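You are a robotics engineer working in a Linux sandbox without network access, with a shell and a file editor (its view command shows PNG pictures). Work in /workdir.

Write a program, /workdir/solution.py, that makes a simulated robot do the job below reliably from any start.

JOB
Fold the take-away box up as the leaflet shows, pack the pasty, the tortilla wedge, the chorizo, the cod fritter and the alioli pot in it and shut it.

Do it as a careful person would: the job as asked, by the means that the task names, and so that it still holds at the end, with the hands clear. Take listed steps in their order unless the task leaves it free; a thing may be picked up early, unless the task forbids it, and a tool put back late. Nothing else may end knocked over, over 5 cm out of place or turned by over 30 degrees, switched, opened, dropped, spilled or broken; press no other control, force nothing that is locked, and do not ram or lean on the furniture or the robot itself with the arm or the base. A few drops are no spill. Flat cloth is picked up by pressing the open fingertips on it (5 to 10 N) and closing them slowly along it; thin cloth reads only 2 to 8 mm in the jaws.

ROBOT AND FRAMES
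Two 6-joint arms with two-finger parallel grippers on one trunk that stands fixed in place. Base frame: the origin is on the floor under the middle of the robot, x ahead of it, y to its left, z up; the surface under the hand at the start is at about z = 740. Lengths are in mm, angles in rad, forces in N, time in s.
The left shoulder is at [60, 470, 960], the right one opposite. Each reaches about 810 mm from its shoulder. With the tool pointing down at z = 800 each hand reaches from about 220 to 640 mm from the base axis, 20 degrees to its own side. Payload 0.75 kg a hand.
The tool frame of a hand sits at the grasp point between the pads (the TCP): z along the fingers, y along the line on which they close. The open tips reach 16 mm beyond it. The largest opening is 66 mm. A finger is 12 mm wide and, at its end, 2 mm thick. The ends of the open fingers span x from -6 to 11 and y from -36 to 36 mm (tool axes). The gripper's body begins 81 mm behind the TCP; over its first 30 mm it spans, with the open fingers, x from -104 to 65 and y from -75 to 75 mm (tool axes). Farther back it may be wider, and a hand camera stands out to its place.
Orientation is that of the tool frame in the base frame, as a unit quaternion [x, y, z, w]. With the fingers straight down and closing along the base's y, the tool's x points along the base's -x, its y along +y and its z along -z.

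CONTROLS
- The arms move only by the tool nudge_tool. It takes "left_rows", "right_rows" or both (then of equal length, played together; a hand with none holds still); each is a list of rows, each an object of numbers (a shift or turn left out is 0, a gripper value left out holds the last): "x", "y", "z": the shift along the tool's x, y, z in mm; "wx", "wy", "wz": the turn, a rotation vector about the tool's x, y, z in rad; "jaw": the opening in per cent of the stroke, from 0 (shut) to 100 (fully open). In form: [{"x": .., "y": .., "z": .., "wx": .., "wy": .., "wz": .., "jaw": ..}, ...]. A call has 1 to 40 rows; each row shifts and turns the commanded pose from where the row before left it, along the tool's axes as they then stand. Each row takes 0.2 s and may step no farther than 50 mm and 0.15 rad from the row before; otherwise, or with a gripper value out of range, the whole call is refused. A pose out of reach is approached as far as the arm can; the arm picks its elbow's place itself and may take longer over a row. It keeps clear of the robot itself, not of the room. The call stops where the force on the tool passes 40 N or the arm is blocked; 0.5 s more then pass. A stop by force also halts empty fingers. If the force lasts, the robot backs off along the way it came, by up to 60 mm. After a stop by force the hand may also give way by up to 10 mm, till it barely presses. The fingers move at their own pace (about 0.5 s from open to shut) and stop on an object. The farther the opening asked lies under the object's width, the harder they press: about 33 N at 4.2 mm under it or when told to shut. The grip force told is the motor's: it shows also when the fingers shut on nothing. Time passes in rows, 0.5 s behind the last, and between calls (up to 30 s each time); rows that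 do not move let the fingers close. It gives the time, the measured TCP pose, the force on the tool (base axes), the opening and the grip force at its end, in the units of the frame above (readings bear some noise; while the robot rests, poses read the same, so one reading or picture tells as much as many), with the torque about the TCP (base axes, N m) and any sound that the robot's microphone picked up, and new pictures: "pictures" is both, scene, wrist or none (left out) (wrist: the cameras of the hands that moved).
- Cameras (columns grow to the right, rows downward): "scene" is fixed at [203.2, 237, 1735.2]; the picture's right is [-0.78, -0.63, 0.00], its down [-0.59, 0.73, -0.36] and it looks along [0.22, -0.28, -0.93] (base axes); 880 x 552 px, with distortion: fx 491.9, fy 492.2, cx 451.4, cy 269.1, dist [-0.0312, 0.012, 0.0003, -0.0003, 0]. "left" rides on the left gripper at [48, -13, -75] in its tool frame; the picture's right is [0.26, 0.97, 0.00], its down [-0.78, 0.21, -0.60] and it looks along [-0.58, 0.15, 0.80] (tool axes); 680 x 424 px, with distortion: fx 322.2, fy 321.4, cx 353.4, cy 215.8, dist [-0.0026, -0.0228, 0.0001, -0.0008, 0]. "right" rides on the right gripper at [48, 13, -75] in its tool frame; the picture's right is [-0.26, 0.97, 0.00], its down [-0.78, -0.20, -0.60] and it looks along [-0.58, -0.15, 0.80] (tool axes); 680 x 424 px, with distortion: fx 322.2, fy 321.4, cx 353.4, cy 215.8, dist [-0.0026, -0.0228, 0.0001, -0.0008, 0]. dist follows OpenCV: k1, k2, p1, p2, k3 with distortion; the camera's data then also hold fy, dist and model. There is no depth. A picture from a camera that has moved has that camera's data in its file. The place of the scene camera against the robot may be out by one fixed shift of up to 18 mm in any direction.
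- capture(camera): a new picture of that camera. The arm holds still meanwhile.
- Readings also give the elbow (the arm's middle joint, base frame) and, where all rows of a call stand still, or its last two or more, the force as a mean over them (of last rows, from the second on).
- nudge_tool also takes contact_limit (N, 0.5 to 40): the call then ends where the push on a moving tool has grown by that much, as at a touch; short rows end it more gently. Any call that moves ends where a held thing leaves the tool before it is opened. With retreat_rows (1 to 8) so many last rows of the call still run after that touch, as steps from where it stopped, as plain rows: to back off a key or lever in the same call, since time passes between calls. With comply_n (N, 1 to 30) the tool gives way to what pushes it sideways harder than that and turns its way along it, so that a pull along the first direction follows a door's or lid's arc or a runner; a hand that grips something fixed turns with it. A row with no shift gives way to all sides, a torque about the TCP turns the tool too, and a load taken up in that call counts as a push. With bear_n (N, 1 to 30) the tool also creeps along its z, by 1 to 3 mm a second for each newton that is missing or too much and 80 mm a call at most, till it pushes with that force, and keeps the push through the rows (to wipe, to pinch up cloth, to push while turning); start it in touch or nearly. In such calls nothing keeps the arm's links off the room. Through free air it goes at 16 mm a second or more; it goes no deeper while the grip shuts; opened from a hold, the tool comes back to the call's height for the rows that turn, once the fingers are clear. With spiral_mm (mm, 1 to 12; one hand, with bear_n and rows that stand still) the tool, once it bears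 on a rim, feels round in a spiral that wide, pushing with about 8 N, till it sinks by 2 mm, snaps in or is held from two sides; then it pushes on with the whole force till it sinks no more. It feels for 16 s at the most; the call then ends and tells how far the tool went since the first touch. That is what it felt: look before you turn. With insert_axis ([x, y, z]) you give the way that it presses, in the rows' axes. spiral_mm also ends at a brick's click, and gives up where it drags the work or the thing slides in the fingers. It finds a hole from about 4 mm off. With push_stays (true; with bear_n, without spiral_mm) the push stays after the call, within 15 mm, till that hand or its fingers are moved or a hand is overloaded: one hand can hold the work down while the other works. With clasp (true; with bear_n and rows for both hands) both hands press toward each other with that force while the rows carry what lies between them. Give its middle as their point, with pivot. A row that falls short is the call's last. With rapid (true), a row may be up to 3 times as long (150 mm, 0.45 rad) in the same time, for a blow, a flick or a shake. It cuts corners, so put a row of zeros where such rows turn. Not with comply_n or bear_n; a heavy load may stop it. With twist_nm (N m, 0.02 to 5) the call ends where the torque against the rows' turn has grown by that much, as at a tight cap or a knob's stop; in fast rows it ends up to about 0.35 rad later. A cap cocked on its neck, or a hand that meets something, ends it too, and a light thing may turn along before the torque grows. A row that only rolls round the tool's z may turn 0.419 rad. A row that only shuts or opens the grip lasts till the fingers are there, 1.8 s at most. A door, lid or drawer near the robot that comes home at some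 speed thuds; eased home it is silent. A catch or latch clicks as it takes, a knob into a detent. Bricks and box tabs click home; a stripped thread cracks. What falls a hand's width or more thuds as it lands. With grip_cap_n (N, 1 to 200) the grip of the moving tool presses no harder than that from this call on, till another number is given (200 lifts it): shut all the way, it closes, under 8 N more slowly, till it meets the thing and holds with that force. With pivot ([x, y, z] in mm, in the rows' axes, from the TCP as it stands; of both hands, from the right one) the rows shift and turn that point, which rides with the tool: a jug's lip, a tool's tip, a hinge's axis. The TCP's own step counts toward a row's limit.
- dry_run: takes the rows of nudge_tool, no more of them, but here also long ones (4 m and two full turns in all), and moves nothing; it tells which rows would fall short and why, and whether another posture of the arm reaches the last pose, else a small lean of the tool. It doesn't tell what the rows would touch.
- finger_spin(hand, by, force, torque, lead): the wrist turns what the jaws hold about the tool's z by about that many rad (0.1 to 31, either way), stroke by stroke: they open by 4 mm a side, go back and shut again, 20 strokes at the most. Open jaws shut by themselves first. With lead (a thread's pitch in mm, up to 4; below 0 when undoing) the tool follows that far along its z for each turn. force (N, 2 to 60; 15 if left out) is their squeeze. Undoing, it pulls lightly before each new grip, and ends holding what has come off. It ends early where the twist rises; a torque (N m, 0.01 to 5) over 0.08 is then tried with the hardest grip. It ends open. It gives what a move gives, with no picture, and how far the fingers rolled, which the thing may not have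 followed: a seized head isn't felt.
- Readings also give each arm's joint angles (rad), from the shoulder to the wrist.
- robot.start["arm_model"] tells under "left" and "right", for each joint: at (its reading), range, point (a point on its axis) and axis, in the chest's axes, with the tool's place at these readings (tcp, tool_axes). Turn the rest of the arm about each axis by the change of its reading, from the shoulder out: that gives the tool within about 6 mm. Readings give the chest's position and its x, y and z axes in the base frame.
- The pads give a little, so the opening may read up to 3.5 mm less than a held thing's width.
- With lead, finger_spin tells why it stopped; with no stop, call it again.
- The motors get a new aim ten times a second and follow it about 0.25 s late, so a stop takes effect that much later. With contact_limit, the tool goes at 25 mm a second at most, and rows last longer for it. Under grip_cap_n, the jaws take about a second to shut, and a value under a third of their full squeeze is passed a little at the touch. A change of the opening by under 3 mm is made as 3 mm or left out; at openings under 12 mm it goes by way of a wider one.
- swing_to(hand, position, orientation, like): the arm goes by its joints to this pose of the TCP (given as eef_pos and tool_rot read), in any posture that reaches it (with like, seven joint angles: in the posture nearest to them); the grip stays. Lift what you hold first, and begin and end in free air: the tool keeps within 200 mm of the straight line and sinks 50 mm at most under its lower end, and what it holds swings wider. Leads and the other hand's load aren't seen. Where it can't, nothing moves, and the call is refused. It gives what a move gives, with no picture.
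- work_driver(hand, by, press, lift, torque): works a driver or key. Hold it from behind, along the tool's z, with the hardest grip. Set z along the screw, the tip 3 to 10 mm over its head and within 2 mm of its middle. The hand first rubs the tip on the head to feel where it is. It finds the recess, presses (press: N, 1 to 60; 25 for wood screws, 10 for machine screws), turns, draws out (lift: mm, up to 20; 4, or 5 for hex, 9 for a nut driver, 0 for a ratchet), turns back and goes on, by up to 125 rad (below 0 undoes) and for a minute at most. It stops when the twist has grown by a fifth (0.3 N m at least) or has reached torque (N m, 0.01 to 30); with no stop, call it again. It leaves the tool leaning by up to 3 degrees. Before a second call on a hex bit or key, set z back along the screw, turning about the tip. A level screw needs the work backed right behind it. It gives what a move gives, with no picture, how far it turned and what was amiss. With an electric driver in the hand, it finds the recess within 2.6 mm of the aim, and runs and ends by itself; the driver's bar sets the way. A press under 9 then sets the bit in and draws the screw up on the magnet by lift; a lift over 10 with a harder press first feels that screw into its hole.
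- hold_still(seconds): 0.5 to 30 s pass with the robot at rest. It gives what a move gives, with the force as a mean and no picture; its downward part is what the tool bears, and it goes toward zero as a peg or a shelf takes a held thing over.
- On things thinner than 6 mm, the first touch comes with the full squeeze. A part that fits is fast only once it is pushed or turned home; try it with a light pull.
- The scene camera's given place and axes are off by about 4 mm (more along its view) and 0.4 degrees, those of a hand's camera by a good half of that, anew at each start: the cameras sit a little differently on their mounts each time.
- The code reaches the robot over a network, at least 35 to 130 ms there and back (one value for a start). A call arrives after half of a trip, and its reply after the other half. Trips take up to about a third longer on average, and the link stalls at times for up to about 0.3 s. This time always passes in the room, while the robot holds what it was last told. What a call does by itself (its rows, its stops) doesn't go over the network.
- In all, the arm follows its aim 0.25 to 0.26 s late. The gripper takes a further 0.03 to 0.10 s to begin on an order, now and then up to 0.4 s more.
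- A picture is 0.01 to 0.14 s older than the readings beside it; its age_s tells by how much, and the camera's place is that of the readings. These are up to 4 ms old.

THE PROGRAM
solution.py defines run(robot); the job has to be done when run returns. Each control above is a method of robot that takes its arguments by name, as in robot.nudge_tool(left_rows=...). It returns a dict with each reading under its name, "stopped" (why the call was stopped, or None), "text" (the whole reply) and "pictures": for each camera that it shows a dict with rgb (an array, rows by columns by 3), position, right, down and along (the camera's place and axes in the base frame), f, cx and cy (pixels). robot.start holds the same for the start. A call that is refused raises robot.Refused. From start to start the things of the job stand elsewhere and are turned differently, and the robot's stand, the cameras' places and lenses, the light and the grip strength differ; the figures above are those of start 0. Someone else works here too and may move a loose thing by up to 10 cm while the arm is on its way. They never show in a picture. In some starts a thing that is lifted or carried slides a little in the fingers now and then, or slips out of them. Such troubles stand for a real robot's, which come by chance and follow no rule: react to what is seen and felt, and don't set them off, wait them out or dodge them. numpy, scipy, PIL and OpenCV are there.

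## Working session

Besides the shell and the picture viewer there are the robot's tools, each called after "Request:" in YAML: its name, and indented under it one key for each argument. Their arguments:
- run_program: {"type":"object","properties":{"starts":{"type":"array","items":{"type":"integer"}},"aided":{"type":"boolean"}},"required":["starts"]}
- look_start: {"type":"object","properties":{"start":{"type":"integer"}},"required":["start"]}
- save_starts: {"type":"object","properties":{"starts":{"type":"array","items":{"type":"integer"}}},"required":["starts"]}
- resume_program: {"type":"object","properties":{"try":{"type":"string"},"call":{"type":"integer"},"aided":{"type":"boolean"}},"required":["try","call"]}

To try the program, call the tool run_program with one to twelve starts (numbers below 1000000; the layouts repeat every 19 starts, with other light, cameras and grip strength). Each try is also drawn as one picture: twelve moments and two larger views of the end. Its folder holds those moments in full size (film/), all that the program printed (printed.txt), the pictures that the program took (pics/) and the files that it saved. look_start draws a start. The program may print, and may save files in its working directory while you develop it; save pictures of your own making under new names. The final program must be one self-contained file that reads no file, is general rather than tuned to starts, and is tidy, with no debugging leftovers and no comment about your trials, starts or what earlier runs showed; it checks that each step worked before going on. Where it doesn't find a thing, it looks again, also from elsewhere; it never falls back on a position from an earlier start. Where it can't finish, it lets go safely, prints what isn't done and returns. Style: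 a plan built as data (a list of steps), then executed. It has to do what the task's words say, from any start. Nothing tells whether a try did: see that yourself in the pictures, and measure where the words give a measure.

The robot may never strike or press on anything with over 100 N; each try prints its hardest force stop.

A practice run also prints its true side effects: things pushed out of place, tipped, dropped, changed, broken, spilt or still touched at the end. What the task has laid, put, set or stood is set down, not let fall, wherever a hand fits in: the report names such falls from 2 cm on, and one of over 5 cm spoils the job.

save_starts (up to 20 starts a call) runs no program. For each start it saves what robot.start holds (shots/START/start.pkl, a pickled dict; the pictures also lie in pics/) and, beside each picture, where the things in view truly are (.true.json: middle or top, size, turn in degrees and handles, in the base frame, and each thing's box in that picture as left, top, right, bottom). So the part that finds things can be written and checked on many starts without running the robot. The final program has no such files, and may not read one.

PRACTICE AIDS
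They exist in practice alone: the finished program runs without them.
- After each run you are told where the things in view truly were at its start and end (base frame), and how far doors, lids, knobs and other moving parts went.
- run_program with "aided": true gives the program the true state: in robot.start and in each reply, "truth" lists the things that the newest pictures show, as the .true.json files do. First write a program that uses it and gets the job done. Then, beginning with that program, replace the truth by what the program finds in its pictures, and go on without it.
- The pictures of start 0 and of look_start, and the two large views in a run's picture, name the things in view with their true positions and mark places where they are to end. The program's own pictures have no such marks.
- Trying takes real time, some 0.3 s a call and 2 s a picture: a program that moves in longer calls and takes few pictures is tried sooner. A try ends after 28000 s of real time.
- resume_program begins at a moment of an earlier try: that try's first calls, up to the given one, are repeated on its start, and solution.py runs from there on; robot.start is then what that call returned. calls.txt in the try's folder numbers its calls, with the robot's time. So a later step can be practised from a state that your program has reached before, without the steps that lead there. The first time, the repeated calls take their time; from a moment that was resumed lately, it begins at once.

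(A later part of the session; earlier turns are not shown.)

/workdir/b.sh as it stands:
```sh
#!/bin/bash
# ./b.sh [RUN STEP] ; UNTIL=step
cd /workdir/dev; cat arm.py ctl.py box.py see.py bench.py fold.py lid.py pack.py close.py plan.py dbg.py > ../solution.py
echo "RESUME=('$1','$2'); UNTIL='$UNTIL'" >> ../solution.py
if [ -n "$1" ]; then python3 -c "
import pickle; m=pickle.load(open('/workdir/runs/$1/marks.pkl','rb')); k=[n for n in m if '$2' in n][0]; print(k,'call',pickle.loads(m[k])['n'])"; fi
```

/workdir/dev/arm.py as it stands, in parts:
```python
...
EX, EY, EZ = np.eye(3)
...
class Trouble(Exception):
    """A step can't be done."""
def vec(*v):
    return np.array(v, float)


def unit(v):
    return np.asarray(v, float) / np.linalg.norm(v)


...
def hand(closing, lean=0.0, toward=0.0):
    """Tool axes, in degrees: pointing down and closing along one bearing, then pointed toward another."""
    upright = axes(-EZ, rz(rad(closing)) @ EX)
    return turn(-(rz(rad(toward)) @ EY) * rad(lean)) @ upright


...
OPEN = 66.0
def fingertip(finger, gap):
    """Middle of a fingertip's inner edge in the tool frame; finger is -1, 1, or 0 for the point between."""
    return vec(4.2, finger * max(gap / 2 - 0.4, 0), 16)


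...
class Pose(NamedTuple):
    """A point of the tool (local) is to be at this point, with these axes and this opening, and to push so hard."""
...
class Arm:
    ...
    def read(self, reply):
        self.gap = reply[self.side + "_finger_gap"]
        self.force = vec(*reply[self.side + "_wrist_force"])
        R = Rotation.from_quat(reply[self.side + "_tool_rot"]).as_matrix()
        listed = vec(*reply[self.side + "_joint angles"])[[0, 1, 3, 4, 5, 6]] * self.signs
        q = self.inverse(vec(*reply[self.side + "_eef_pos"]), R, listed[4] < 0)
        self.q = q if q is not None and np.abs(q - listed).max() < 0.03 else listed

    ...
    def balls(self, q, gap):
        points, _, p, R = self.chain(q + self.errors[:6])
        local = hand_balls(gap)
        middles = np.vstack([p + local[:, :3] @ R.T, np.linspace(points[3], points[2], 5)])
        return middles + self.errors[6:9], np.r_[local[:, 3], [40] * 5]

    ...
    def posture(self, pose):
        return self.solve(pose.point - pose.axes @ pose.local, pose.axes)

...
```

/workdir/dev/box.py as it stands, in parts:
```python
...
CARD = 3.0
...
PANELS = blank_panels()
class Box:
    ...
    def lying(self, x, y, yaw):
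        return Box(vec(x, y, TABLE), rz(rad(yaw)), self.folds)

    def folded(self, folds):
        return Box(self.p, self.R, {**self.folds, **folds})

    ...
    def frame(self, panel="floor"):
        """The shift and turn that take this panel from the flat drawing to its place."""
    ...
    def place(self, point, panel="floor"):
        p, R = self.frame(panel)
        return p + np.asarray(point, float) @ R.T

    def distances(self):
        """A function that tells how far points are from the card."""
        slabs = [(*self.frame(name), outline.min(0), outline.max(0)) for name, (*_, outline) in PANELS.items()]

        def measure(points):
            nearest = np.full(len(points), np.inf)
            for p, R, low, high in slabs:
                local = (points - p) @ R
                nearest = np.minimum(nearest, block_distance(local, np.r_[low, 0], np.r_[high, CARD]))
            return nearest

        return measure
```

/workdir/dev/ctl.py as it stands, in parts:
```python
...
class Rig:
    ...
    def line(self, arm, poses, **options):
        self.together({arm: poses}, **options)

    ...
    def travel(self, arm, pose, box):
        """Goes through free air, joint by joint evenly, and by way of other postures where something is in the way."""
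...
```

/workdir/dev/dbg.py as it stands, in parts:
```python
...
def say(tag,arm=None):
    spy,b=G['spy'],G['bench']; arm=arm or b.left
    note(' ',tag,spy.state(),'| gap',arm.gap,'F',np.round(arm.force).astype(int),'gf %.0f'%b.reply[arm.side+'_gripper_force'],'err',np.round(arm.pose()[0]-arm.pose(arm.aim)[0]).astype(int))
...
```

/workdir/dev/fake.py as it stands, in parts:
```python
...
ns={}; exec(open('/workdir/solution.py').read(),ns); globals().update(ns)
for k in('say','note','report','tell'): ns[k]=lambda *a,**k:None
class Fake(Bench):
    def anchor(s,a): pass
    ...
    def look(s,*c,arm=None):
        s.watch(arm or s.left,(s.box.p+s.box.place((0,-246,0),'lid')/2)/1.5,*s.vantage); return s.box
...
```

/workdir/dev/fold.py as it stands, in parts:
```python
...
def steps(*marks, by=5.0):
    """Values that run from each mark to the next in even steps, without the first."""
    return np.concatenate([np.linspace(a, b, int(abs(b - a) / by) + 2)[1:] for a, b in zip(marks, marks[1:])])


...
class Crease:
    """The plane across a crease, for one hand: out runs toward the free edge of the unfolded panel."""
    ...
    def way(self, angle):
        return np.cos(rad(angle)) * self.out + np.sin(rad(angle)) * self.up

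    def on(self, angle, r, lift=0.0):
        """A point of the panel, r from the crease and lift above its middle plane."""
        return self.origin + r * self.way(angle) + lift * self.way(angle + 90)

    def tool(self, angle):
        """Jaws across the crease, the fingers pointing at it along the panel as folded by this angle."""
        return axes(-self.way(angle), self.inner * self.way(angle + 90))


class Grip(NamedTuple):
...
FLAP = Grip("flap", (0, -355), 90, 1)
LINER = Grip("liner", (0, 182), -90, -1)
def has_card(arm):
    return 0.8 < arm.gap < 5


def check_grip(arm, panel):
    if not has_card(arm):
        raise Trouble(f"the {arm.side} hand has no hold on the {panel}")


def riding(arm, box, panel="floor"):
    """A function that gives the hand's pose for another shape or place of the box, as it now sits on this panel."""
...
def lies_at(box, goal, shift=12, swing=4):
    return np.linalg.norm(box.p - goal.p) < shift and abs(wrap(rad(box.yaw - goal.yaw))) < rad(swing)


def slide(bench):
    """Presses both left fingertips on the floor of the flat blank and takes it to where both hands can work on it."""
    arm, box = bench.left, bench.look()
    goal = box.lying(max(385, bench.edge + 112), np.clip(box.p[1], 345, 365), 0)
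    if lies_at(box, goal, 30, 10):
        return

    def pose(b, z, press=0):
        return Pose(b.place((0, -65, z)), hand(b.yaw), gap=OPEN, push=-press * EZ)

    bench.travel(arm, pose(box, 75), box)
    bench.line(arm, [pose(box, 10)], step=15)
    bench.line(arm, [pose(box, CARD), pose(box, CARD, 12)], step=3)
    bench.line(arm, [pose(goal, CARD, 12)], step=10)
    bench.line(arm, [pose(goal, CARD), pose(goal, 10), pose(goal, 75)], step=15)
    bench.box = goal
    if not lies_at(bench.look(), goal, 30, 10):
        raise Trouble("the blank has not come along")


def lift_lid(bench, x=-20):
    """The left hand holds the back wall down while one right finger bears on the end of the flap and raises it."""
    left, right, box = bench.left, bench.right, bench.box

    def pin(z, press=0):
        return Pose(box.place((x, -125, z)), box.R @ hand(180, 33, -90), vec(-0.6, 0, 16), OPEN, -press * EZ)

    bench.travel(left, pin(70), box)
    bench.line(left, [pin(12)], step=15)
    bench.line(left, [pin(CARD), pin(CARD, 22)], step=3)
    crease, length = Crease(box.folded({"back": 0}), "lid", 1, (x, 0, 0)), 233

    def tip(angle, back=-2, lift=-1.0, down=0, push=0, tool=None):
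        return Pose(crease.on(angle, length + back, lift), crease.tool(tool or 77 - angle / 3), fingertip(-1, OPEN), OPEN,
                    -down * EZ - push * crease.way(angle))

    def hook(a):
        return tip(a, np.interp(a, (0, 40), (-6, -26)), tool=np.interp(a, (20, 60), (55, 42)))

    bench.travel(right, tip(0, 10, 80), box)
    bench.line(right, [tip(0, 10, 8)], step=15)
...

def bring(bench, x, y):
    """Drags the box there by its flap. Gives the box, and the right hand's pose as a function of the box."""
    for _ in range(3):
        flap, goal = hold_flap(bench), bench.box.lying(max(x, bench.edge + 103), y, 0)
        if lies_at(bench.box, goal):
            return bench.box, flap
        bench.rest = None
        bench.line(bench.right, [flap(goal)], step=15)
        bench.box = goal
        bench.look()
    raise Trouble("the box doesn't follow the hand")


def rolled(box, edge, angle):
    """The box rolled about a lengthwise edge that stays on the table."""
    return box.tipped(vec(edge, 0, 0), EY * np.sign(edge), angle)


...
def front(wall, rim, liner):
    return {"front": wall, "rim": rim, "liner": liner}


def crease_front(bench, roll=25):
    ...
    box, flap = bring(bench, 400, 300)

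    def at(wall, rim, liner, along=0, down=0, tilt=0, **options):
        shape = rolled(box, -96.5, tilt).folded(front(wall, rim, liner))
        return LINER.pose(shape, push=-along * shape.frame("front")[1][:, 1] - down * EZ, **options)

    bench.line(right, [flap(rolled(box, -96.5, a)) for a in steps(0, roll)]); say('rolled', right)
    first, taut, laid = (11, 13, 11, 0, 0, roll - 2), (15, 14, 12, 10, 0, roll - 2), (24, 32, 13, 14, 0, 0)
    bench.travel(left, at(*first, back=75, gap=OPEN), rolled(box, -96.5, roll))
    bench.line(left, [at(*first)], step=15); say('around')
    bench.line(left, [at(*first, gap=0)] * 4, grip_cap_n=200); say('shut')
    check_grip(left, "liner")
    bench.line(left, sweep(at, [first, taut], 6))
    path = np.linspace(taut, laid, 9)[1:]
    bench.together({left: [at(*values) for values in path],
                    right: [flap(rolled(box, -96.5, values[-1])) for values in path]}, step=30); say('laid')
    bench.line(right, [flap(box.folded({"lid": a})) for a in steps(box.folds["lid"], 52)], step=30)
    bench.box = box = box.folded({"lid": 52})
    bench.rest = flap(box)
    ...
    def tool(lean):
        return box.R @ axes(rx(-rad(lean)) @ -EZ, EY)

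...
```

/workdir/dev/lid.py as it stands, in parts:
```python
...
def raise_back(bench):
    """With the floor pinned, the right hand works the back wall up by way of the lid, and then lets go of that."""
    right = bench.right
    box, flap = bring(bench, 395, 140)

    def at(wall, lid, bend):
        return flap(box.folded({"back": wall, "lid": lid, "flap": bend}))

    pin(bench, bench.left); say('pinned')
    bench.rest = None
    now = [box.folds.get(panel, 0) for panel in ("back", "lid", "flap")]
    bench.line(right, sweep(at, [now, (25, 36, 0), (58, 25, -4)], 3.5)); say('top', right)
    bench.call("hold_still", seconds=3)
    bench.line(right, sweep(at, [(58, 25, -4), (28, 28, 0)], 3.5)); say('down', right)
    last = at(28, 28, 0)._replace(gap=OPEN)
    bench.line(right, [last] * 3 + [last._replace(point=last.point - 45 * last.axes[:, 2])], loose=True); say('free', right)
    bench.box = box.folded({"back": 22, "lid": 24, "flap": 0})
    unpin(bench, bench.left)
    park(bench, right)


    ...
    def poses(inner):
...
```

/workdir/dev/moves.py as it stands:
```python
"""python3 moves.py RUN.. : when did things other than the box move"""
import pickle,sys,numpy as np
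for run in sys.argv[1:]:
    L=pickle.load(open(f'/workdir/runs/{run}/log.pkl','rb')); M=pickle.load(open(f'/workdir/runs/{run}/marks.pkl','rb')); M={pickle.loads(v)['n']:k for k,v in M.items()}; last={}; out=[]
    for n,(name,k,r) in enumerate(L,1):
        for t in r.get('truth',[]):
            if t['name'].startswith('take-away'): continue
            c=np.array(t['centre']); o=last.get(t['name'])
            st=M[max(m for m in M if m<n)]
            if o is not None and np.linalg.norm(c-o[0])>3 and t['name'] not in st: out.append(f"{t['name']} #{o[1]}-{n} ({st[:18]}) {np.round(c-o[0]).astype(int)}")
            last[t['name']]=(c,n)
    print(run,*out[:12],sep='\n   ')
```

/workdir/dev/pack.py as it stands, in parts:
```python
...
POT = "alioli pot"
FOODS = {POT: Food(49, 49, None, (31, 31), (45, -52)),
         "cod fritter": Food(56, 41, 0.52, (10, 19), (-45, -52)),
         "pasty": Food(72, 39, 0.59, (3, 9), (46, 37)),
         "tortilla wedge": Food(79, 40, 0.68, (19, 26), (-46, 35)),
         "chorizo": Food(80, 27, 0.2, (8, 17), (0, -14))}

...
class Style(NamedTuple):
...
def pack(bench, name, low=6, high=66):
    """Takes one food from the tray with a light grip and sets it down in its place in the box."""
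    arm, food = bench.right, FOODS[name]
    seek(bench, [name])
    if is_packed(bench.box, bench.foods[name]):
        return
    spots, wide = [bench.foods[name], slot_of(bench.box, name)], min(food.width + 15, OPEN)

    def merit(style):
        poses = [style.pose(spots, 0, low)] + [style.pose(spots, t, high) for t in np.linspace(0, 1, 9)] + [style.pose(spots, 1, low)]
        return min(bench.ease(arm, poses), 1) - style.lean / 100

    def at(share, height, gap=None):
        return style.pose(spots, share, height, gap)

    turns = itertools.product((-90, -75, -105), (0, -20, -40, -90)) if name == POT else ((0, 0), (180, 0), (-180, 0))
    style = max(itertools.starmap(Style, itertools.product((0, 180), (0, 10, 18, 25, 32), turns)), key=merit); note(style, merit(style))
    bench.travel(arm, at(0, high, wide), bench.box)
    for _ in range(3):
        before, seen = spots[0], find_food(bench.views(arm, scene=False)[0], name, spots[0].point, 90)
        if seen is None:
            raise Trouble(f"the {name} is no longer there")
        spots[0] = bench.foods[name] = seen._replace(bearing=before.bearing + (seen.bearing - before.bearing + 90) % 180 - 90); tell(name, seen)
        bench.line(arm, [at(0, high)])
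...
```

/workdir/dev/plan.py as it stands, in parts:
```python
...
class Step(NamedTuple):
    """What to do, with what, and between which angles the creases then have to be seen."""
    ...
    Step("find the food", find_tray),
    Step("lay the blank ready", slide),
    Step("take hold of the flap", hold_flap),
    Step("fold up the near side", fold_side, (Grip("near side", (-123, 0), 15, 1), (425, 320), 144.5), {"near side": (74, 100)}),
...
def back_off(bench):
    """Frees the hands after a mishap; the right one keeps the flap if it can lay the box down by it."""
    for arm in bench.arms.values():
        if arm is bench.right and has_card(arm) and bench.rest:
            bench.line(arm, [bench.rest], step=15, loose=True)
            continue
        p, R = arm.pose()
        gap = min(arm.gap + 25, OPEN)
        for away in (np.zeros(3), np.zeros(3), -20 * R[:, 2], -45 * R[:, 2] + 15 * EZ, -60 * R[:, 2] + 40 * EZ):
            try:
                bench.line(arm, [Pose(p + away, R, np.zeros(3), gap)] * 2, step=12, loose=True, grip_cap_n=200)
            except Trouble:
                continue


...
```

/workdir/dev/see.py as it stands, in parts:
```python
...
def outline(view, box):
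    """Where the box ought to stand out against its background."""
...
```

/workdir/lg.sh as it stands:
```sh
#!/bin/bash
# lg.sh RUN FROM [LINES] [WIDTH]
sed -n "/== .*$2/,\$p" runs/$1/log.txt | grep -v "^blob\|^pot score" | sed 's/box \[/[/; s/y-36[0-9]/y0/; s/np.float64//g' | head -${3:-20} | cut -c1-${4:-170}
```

```bash
cd /workdir; cat > ed.py <<'E'
def sub(f,a,b,n=1):
    f='/workdir/dev/'+f; s=open(f).read(); assert a in s,(f,a); open(f,'w').write(s.replace(a,b) if n==0 else s.replace(a,b,n))
def between(f,a,b,new):
    f='/workdir/dev/'+f; s=open(f).read(); i=s.index(a); j=s.index(b,i) if b else len(s); open(f,'w').write(s[:i]+new+s[j:])
E
python3 - <<'E'
from ed import *
sub('fold.py',"return 0.8 < arm.gap < 5","return 0.8 < arm.gap < 8")
between('fold.py','def slide(','def bring(','''def slide(bench):
    """Presses both left fingertips on the floor of the blank and takes it to where both hands can work on it."""
    arm = bench.left

    def pose(b, z, press=0):
        return Pose(b.place((0, -50, z)), hand(b.yaw), gap=OPEN, push=-press * EZ)

    for _ in range(4):
        box = bench.look()
        goal = box.lying(max(385, bench.edge + 112), np.clip(box.p[1], 345, 365), 0)
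        if lies_at(box, goal, 22, 16):
            return
        beyond = box.lying(*(goal.p + 0.15 * (goal.p - box.p) + 5 * unit(goal.p - box.p))[:2], -0.3 * box.yaw)
        bench.travel(arm, pose(box, 75), box)
        bench.line(arm, [pose(box, 10)], step=15)
        bench.line(arm, [pose(box, CARD), pose(box, CARD, 12)], step=3)
        bench.line(arm, [pose(beyond, CARD, 12)], step=10)
        bench.line(arm, [pose(beyond, CARD), pose(beyond, 10), pose(beyond, 75)], step=15)
        bench.box = goal.lying(*goal.p[:2], box.yaw)
    raise Trouble("the blank has not come along")


def lift_lid(bench, x=-20):
    """The left hand holds the blank down while one right finger bears on the end of the flap and raises it."""
    left, right, box = bench.left, bench.right, bench.box
    y = -40 if "near side" in box.folds else -125

    def pin(z, press=0):
        return Pose(box.place((x, y, z)), box.R @ hand(180, 33, -90), vec(-0.6, 0, 16), OPEN, -press * EZ)

    bench.travel(left, pin(70), box)
    bench.line(left, [pin(12)], step=15)
    bench.line(left, [pin(CARD), pin(CARD, 22)], step=3)
    crease, length = Crease(box.folded({"back": 0}), "lid", 1, (x, 0, 0)), 233

    def tip(angle, back=-2, lift=-1.0, down=0, push=0, tool=None):
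        return Pose(crease.on(angle, length + back, lift), crease.tool(tool or 77 - angle / 3), fingertip(-1, OPEN), OPEN,
                    -down * EZ - push * crease.way(angle))

    def hook(a):
        return tip(a, np.interp(a, (0, 40), (-6, -26)), tool=np.interp(a, (20, 60), (55, 42)))

    bench.travel(right, tip(0, 10, 80), box)
    for push in (19, 16, 22):
        bench.line(right, [tip(0, 10, 8)], step=15)
        bench.line(right, [tip(0, 8), tip(0, 8, down=16)], step=3)
        bench.line(right, [tip(0, down=16)] + [tip(0, down=d, push=push) for d in (16, 13, 10, 7, 4, 2, 0)]
                   + [tip(a, push=push) for a in np.r_[steps(0, 3, by=1), steps(3, 29, by=2.5)]], step=12); say('raised', right)
        if np.linalg.norm(right.pose()[0] - right.pose(right.aim)[0]) < 0.55 * push:
            break
        bench.line(right, [tip(29, 14), tip(0, 14, 60)])  # nothing bore the push, so the finger has slipped off
    else:
        raise Trouble("the finger slips off the flap")
    bench.line(right, [tip(a, push=push) for a in steps(29, 9, by=4)] + [tip(9), tip(9, 14), tip(0, 14, 4, tool=55)]); say('back', right)
    bench.line(right, [tip(0, -6, 4, tool=55)] + [hook(a) for a in steps(0, 58, by=4)]); say('top', right)
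    bench.line(right, [hook(a) for a in steps(58, 20, by=6)], step=30)
    box = box.folded({"back": 0, "lid": 27, "flap": 8})
    bench.line(right, [FLAP.pose(box, gap=g) for g in (OPEN, 0, 0, 0)], grip_cap_n=200); say('held', right)
    bench.line(left, [pin(CARD), pin(10), pin(90)], step=15)
    if has_card(right):
        bench.box = box


def hold_flap(bench):
    """Sees to it that the right hand has the flap, by which it steadies, rolls and moves the box."""
    right, box = bench.right, bench.box
    if not has_card(right):
        slope = box.folds.get("lid", 0) + box.folds.get("back", 0)
        if slope < 11:
            slide(bench)
            lift_lid(bench)
        else:
            steep, level = box.folded({"flap": max(40 - slope, 8)}), box.folded({"lid": box.folds["lid"] + max(27 - slope, 0), "flap": 8})
            bench.travel(right, FLAP.pose(steep, back=50, gap=OPEN), box)
            bench.line(right, [FLAP.pose(steep)] + [FLAP.pose(level, gap=g) for g in (OPEN, 0, 0, 0)], step=15, grip_cap_n=200)
            bench.box = level
        check_grip(right, "flap")
        bench.look()
    p, R = right.pose(right.aim)
    _, y, z = R[:, 2] @ bench.box.frame("lid")[1]
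    bench.box, bench.rest = bench.box.folded({"flap": np.degrees(np.arctan2(-z, y))}), Pose(p, R, np.zeros(3))
    return riding(right, bench.box, "flap")


''')
sub('fold.py','''    def at(wall, rim, liner, along=0, down=0, tilt=0, **options):
        shape = rolled(box, -96.5, tilt).folded(front(wall, rim, liner))
        return LINER.pose(shape, push=-along * shape.frame("front")[1][:, 1] - down * EZ, **options)
''','''    def at(wall, rim, liner, along=0, down=0, tilt=0, under=0, **options):
        shape = rolled(box, -96.5, tilt).folded(front(wall, rim, liner))
        pose = LINER.pose(shape, push=-along * shape.frame("front")[1][:, 1] - down * EZ, **options)
        return pose._replace(point=pose.point - under * shape.R[:, 2])
''')
sub('fold.py','''    bench.travel(left, at(*first, back=75, gap=OPEN), rolled(box, -96.5, roll))
    bench.line(left, [at(*first)], step=15); say('around')
''','''    bench.travel(left, at(*first, under=14, back=75, gap=OPEN), rolled(box, -96.5, roll))
    bench.line(left, [at(*first, under=14), at(*first, under=4)], step=15); say('around')
''')
sub('lid.py',"(58, 25, -4)","(58, 25, -9)",0)
sub('lid.py','''    pin(bench, bench.left); say('pinned')
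    bench.rest = None
''','''    pin(bench, bench.left); say('pinned')
''')
sub('plan.py','''        if arm is bench.right and has_card(arm) and bench.rest:
            bench.line(arm, [bench.rest], step=15, loose=True)
            continue
''','''        if arm is bench.right and has_card(arm):
            bench.line(arm, [bench.rest or Pose(*arm.pose(), np.zeros(3))], step=15, loose=True)
            continue
''')
sub('plan.py','''    Step("lay the blank ready", slide),
''','')
sub('pack.py','''        return min(bench.ease(arm, poses), 1) - style.lean / 100
''','''        ease = min(bench.ease(arm, poses), 1)
        if ease > -np.inf:
            points, sizes = arm.balls(arm.posture(poses[-1]), food.width + 6)
            ease = min(ease, 0.7 + (walls(points) - sizes).min() / 12)
        return ease - style.lean / 100
''')
sub('pack.py',"min(food.width + 15, OPEN)\n","min(food.width + 15, OPEN)\n    walls = bench.box.distances(but=\"floor\")\n")
sub('box.py','''    def distances(self):
        """A function that tells how far points are from the card."""
        slabs = [(*self.frame(name), outline.min(0), outline.max(0)) for name, (*_, outline) in PANELS.items()]
''','''    def distances(self, but=None):
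        """A function that tells how far points are from the card, one panel left out if need be."""
        slabs = [(*self.frame(name), outline.min(0), outline.max(0)) for name, (*_, outline) in PANELS.items() if name != but]
''')
sub('pack.py',"(31, 31), (45, -52))","(31, 31), (41, -50))")
sub('pack.py',"(10, 19), (-45, -52))","(10, 19), (-43, -50))")
sub('pack.py',"(3, 9), (46, 37))","(3, 9), (44, 35))")
sub('pack.py',"(19, 26), (-46, 35))","(19, 26), (-44, 34))")
sub('pack.py',"(8, 17), (0, -14))","(8, 17), (-2, -13))")
sub('pack.py',"(0, -20, -40, -90))","(0, 20, 45, -20, -45, -90))")
sub('fake.py',"for k in('say','note','report','tell'): ns[k]=lambda *a,**k:None","for k in('say','note','report','tell'): ns[k]=lambda *a,**k:None\nif os.environ.get('NOTE'): ns['note']=lambda *a,**k: print('    ',*a) if 'Style' in str(a) or 'ease' in str(a) or 'Grip' in str(a) else None")
E
./b.sh; cd dev; NOTE=1 python3 fake.py 1 2>&1 | cut -c1-150 | grep -v "ear\|gauge\|side"
```

```text
1 | find the food | r jump 0.06 reach 537 q4 0.46 lim 0.41 room 71 rows 53 | 0.1s
1 | take hold of the flap | l jump 0.07 reach 532 q4 0.59 lim 0.20 room 37 rows 177 | r jump 0.33 reach 542 q4 0.51 lim 0.36 room 49 rows 113 | 0.2s
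1 | crease the front wall | r jump 0.23 reach 535 q4 0.48 lim 0.58 room 63 rows 23 | l jump 0.20 reach 550 q4 0.75 lim 0.15 room 29 rows 125 | 0.1s
1 | roll the front wall over the | l jump 0.17 reach 550 q4 0.62 lim 0.15 room 62 rows 148 | 0.1s
1 | click the tabs into their sl | l jump 0.06 reach 550 q4 0.65 lim 0.15 room 85 rows 57 | 0.0s
1 | fold up the back wall | r jump 0.14 reach 572 q4 0.86 lim 0.60 room 135 rows 57 | l jump 0.06 reach 599 q4 0.55 lim 0.15 room 47 rows 103 | 0.1s
1 | turn the box toward the food | l jump 0.08 reach 589 q4 0.76 lim 0.12 room 63 rows 145 | 0.1s
1 | fold the far wing | l jump 0.17 reach 521 q4 0.52 lim 0.30 room 8 rows 122 | 0.2s
1 | press the crease of the far  | l jump 0.13 reach 516 q4 0.48 lim 0.31 room 25 rows 131 | 1.4s
1 | fold the flap | l jump 0.32 reach 538 q4 0.36 lim 0.21 room 33 rows 120 | 0.2s
     Style(flip=180, lean=18, turns=(-90, -45)) 0.8200000000000001
1 | pack the alioli pot | r jump 0.06 reach 557 q4 0.70 lim 0.25 room 29 rows 151 | l jump 0.00 reach 519 q4 1.94 lim 0.26 room 140 rows 1.00 | 0.5s
     Style(flip=0, lean=25, turns=(0, 0)) 0.3904222117929892
1 | pack the cod fritter | r jump 0.06 reach 582 q4 0.90 lim 0.13 room 23 rows 124 | l jump 0.00 reach 519 q4 1.94 lim 0.26 room 140 rows 1.00 | 0.2s
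     Style(flip=180, lean=0, turns=(0, 0)) 0.9826504282840394
1 | pack the pasty | r jump 0.06 reach 575 q4 0.69 lim 0.26 room 47 rows 129 | l jump 0.00 reach 519 q4 1.94 lim 0.26 room 140 rows 1.00 | 0.2s
     Style(flip=180, lean=10, turns=(0, 0)) 0.8396446020822722
1 | pack the tortilla wedge | r jump 0.06 reach 564 q4 0.71 lim 0.24 room 38 rows 117 | l jump 0.00 reach 519 q4 1.94 lim 0.26 room 140 rows 1.00 | 0.
     Style(flip=0, lean=10, turns=(0, 0)) 0.9
1 | pack the chorizo | r jump 0.07 reach 570 q4 0.82 lim 0.21 room 53 rows 116 | l jump 0.00 reach 519 q4 1.94 lim 0.26 room 140 rows 1.00 | 0.2s
1 | shut the box | r jump 0.19 reach 580 q4 0.60 lim 0.34 room 10 rows 176 | l jump 0.15 reach 525 q4 0.57 lim 0.28 room 36 rows 148 | 0.3s
```

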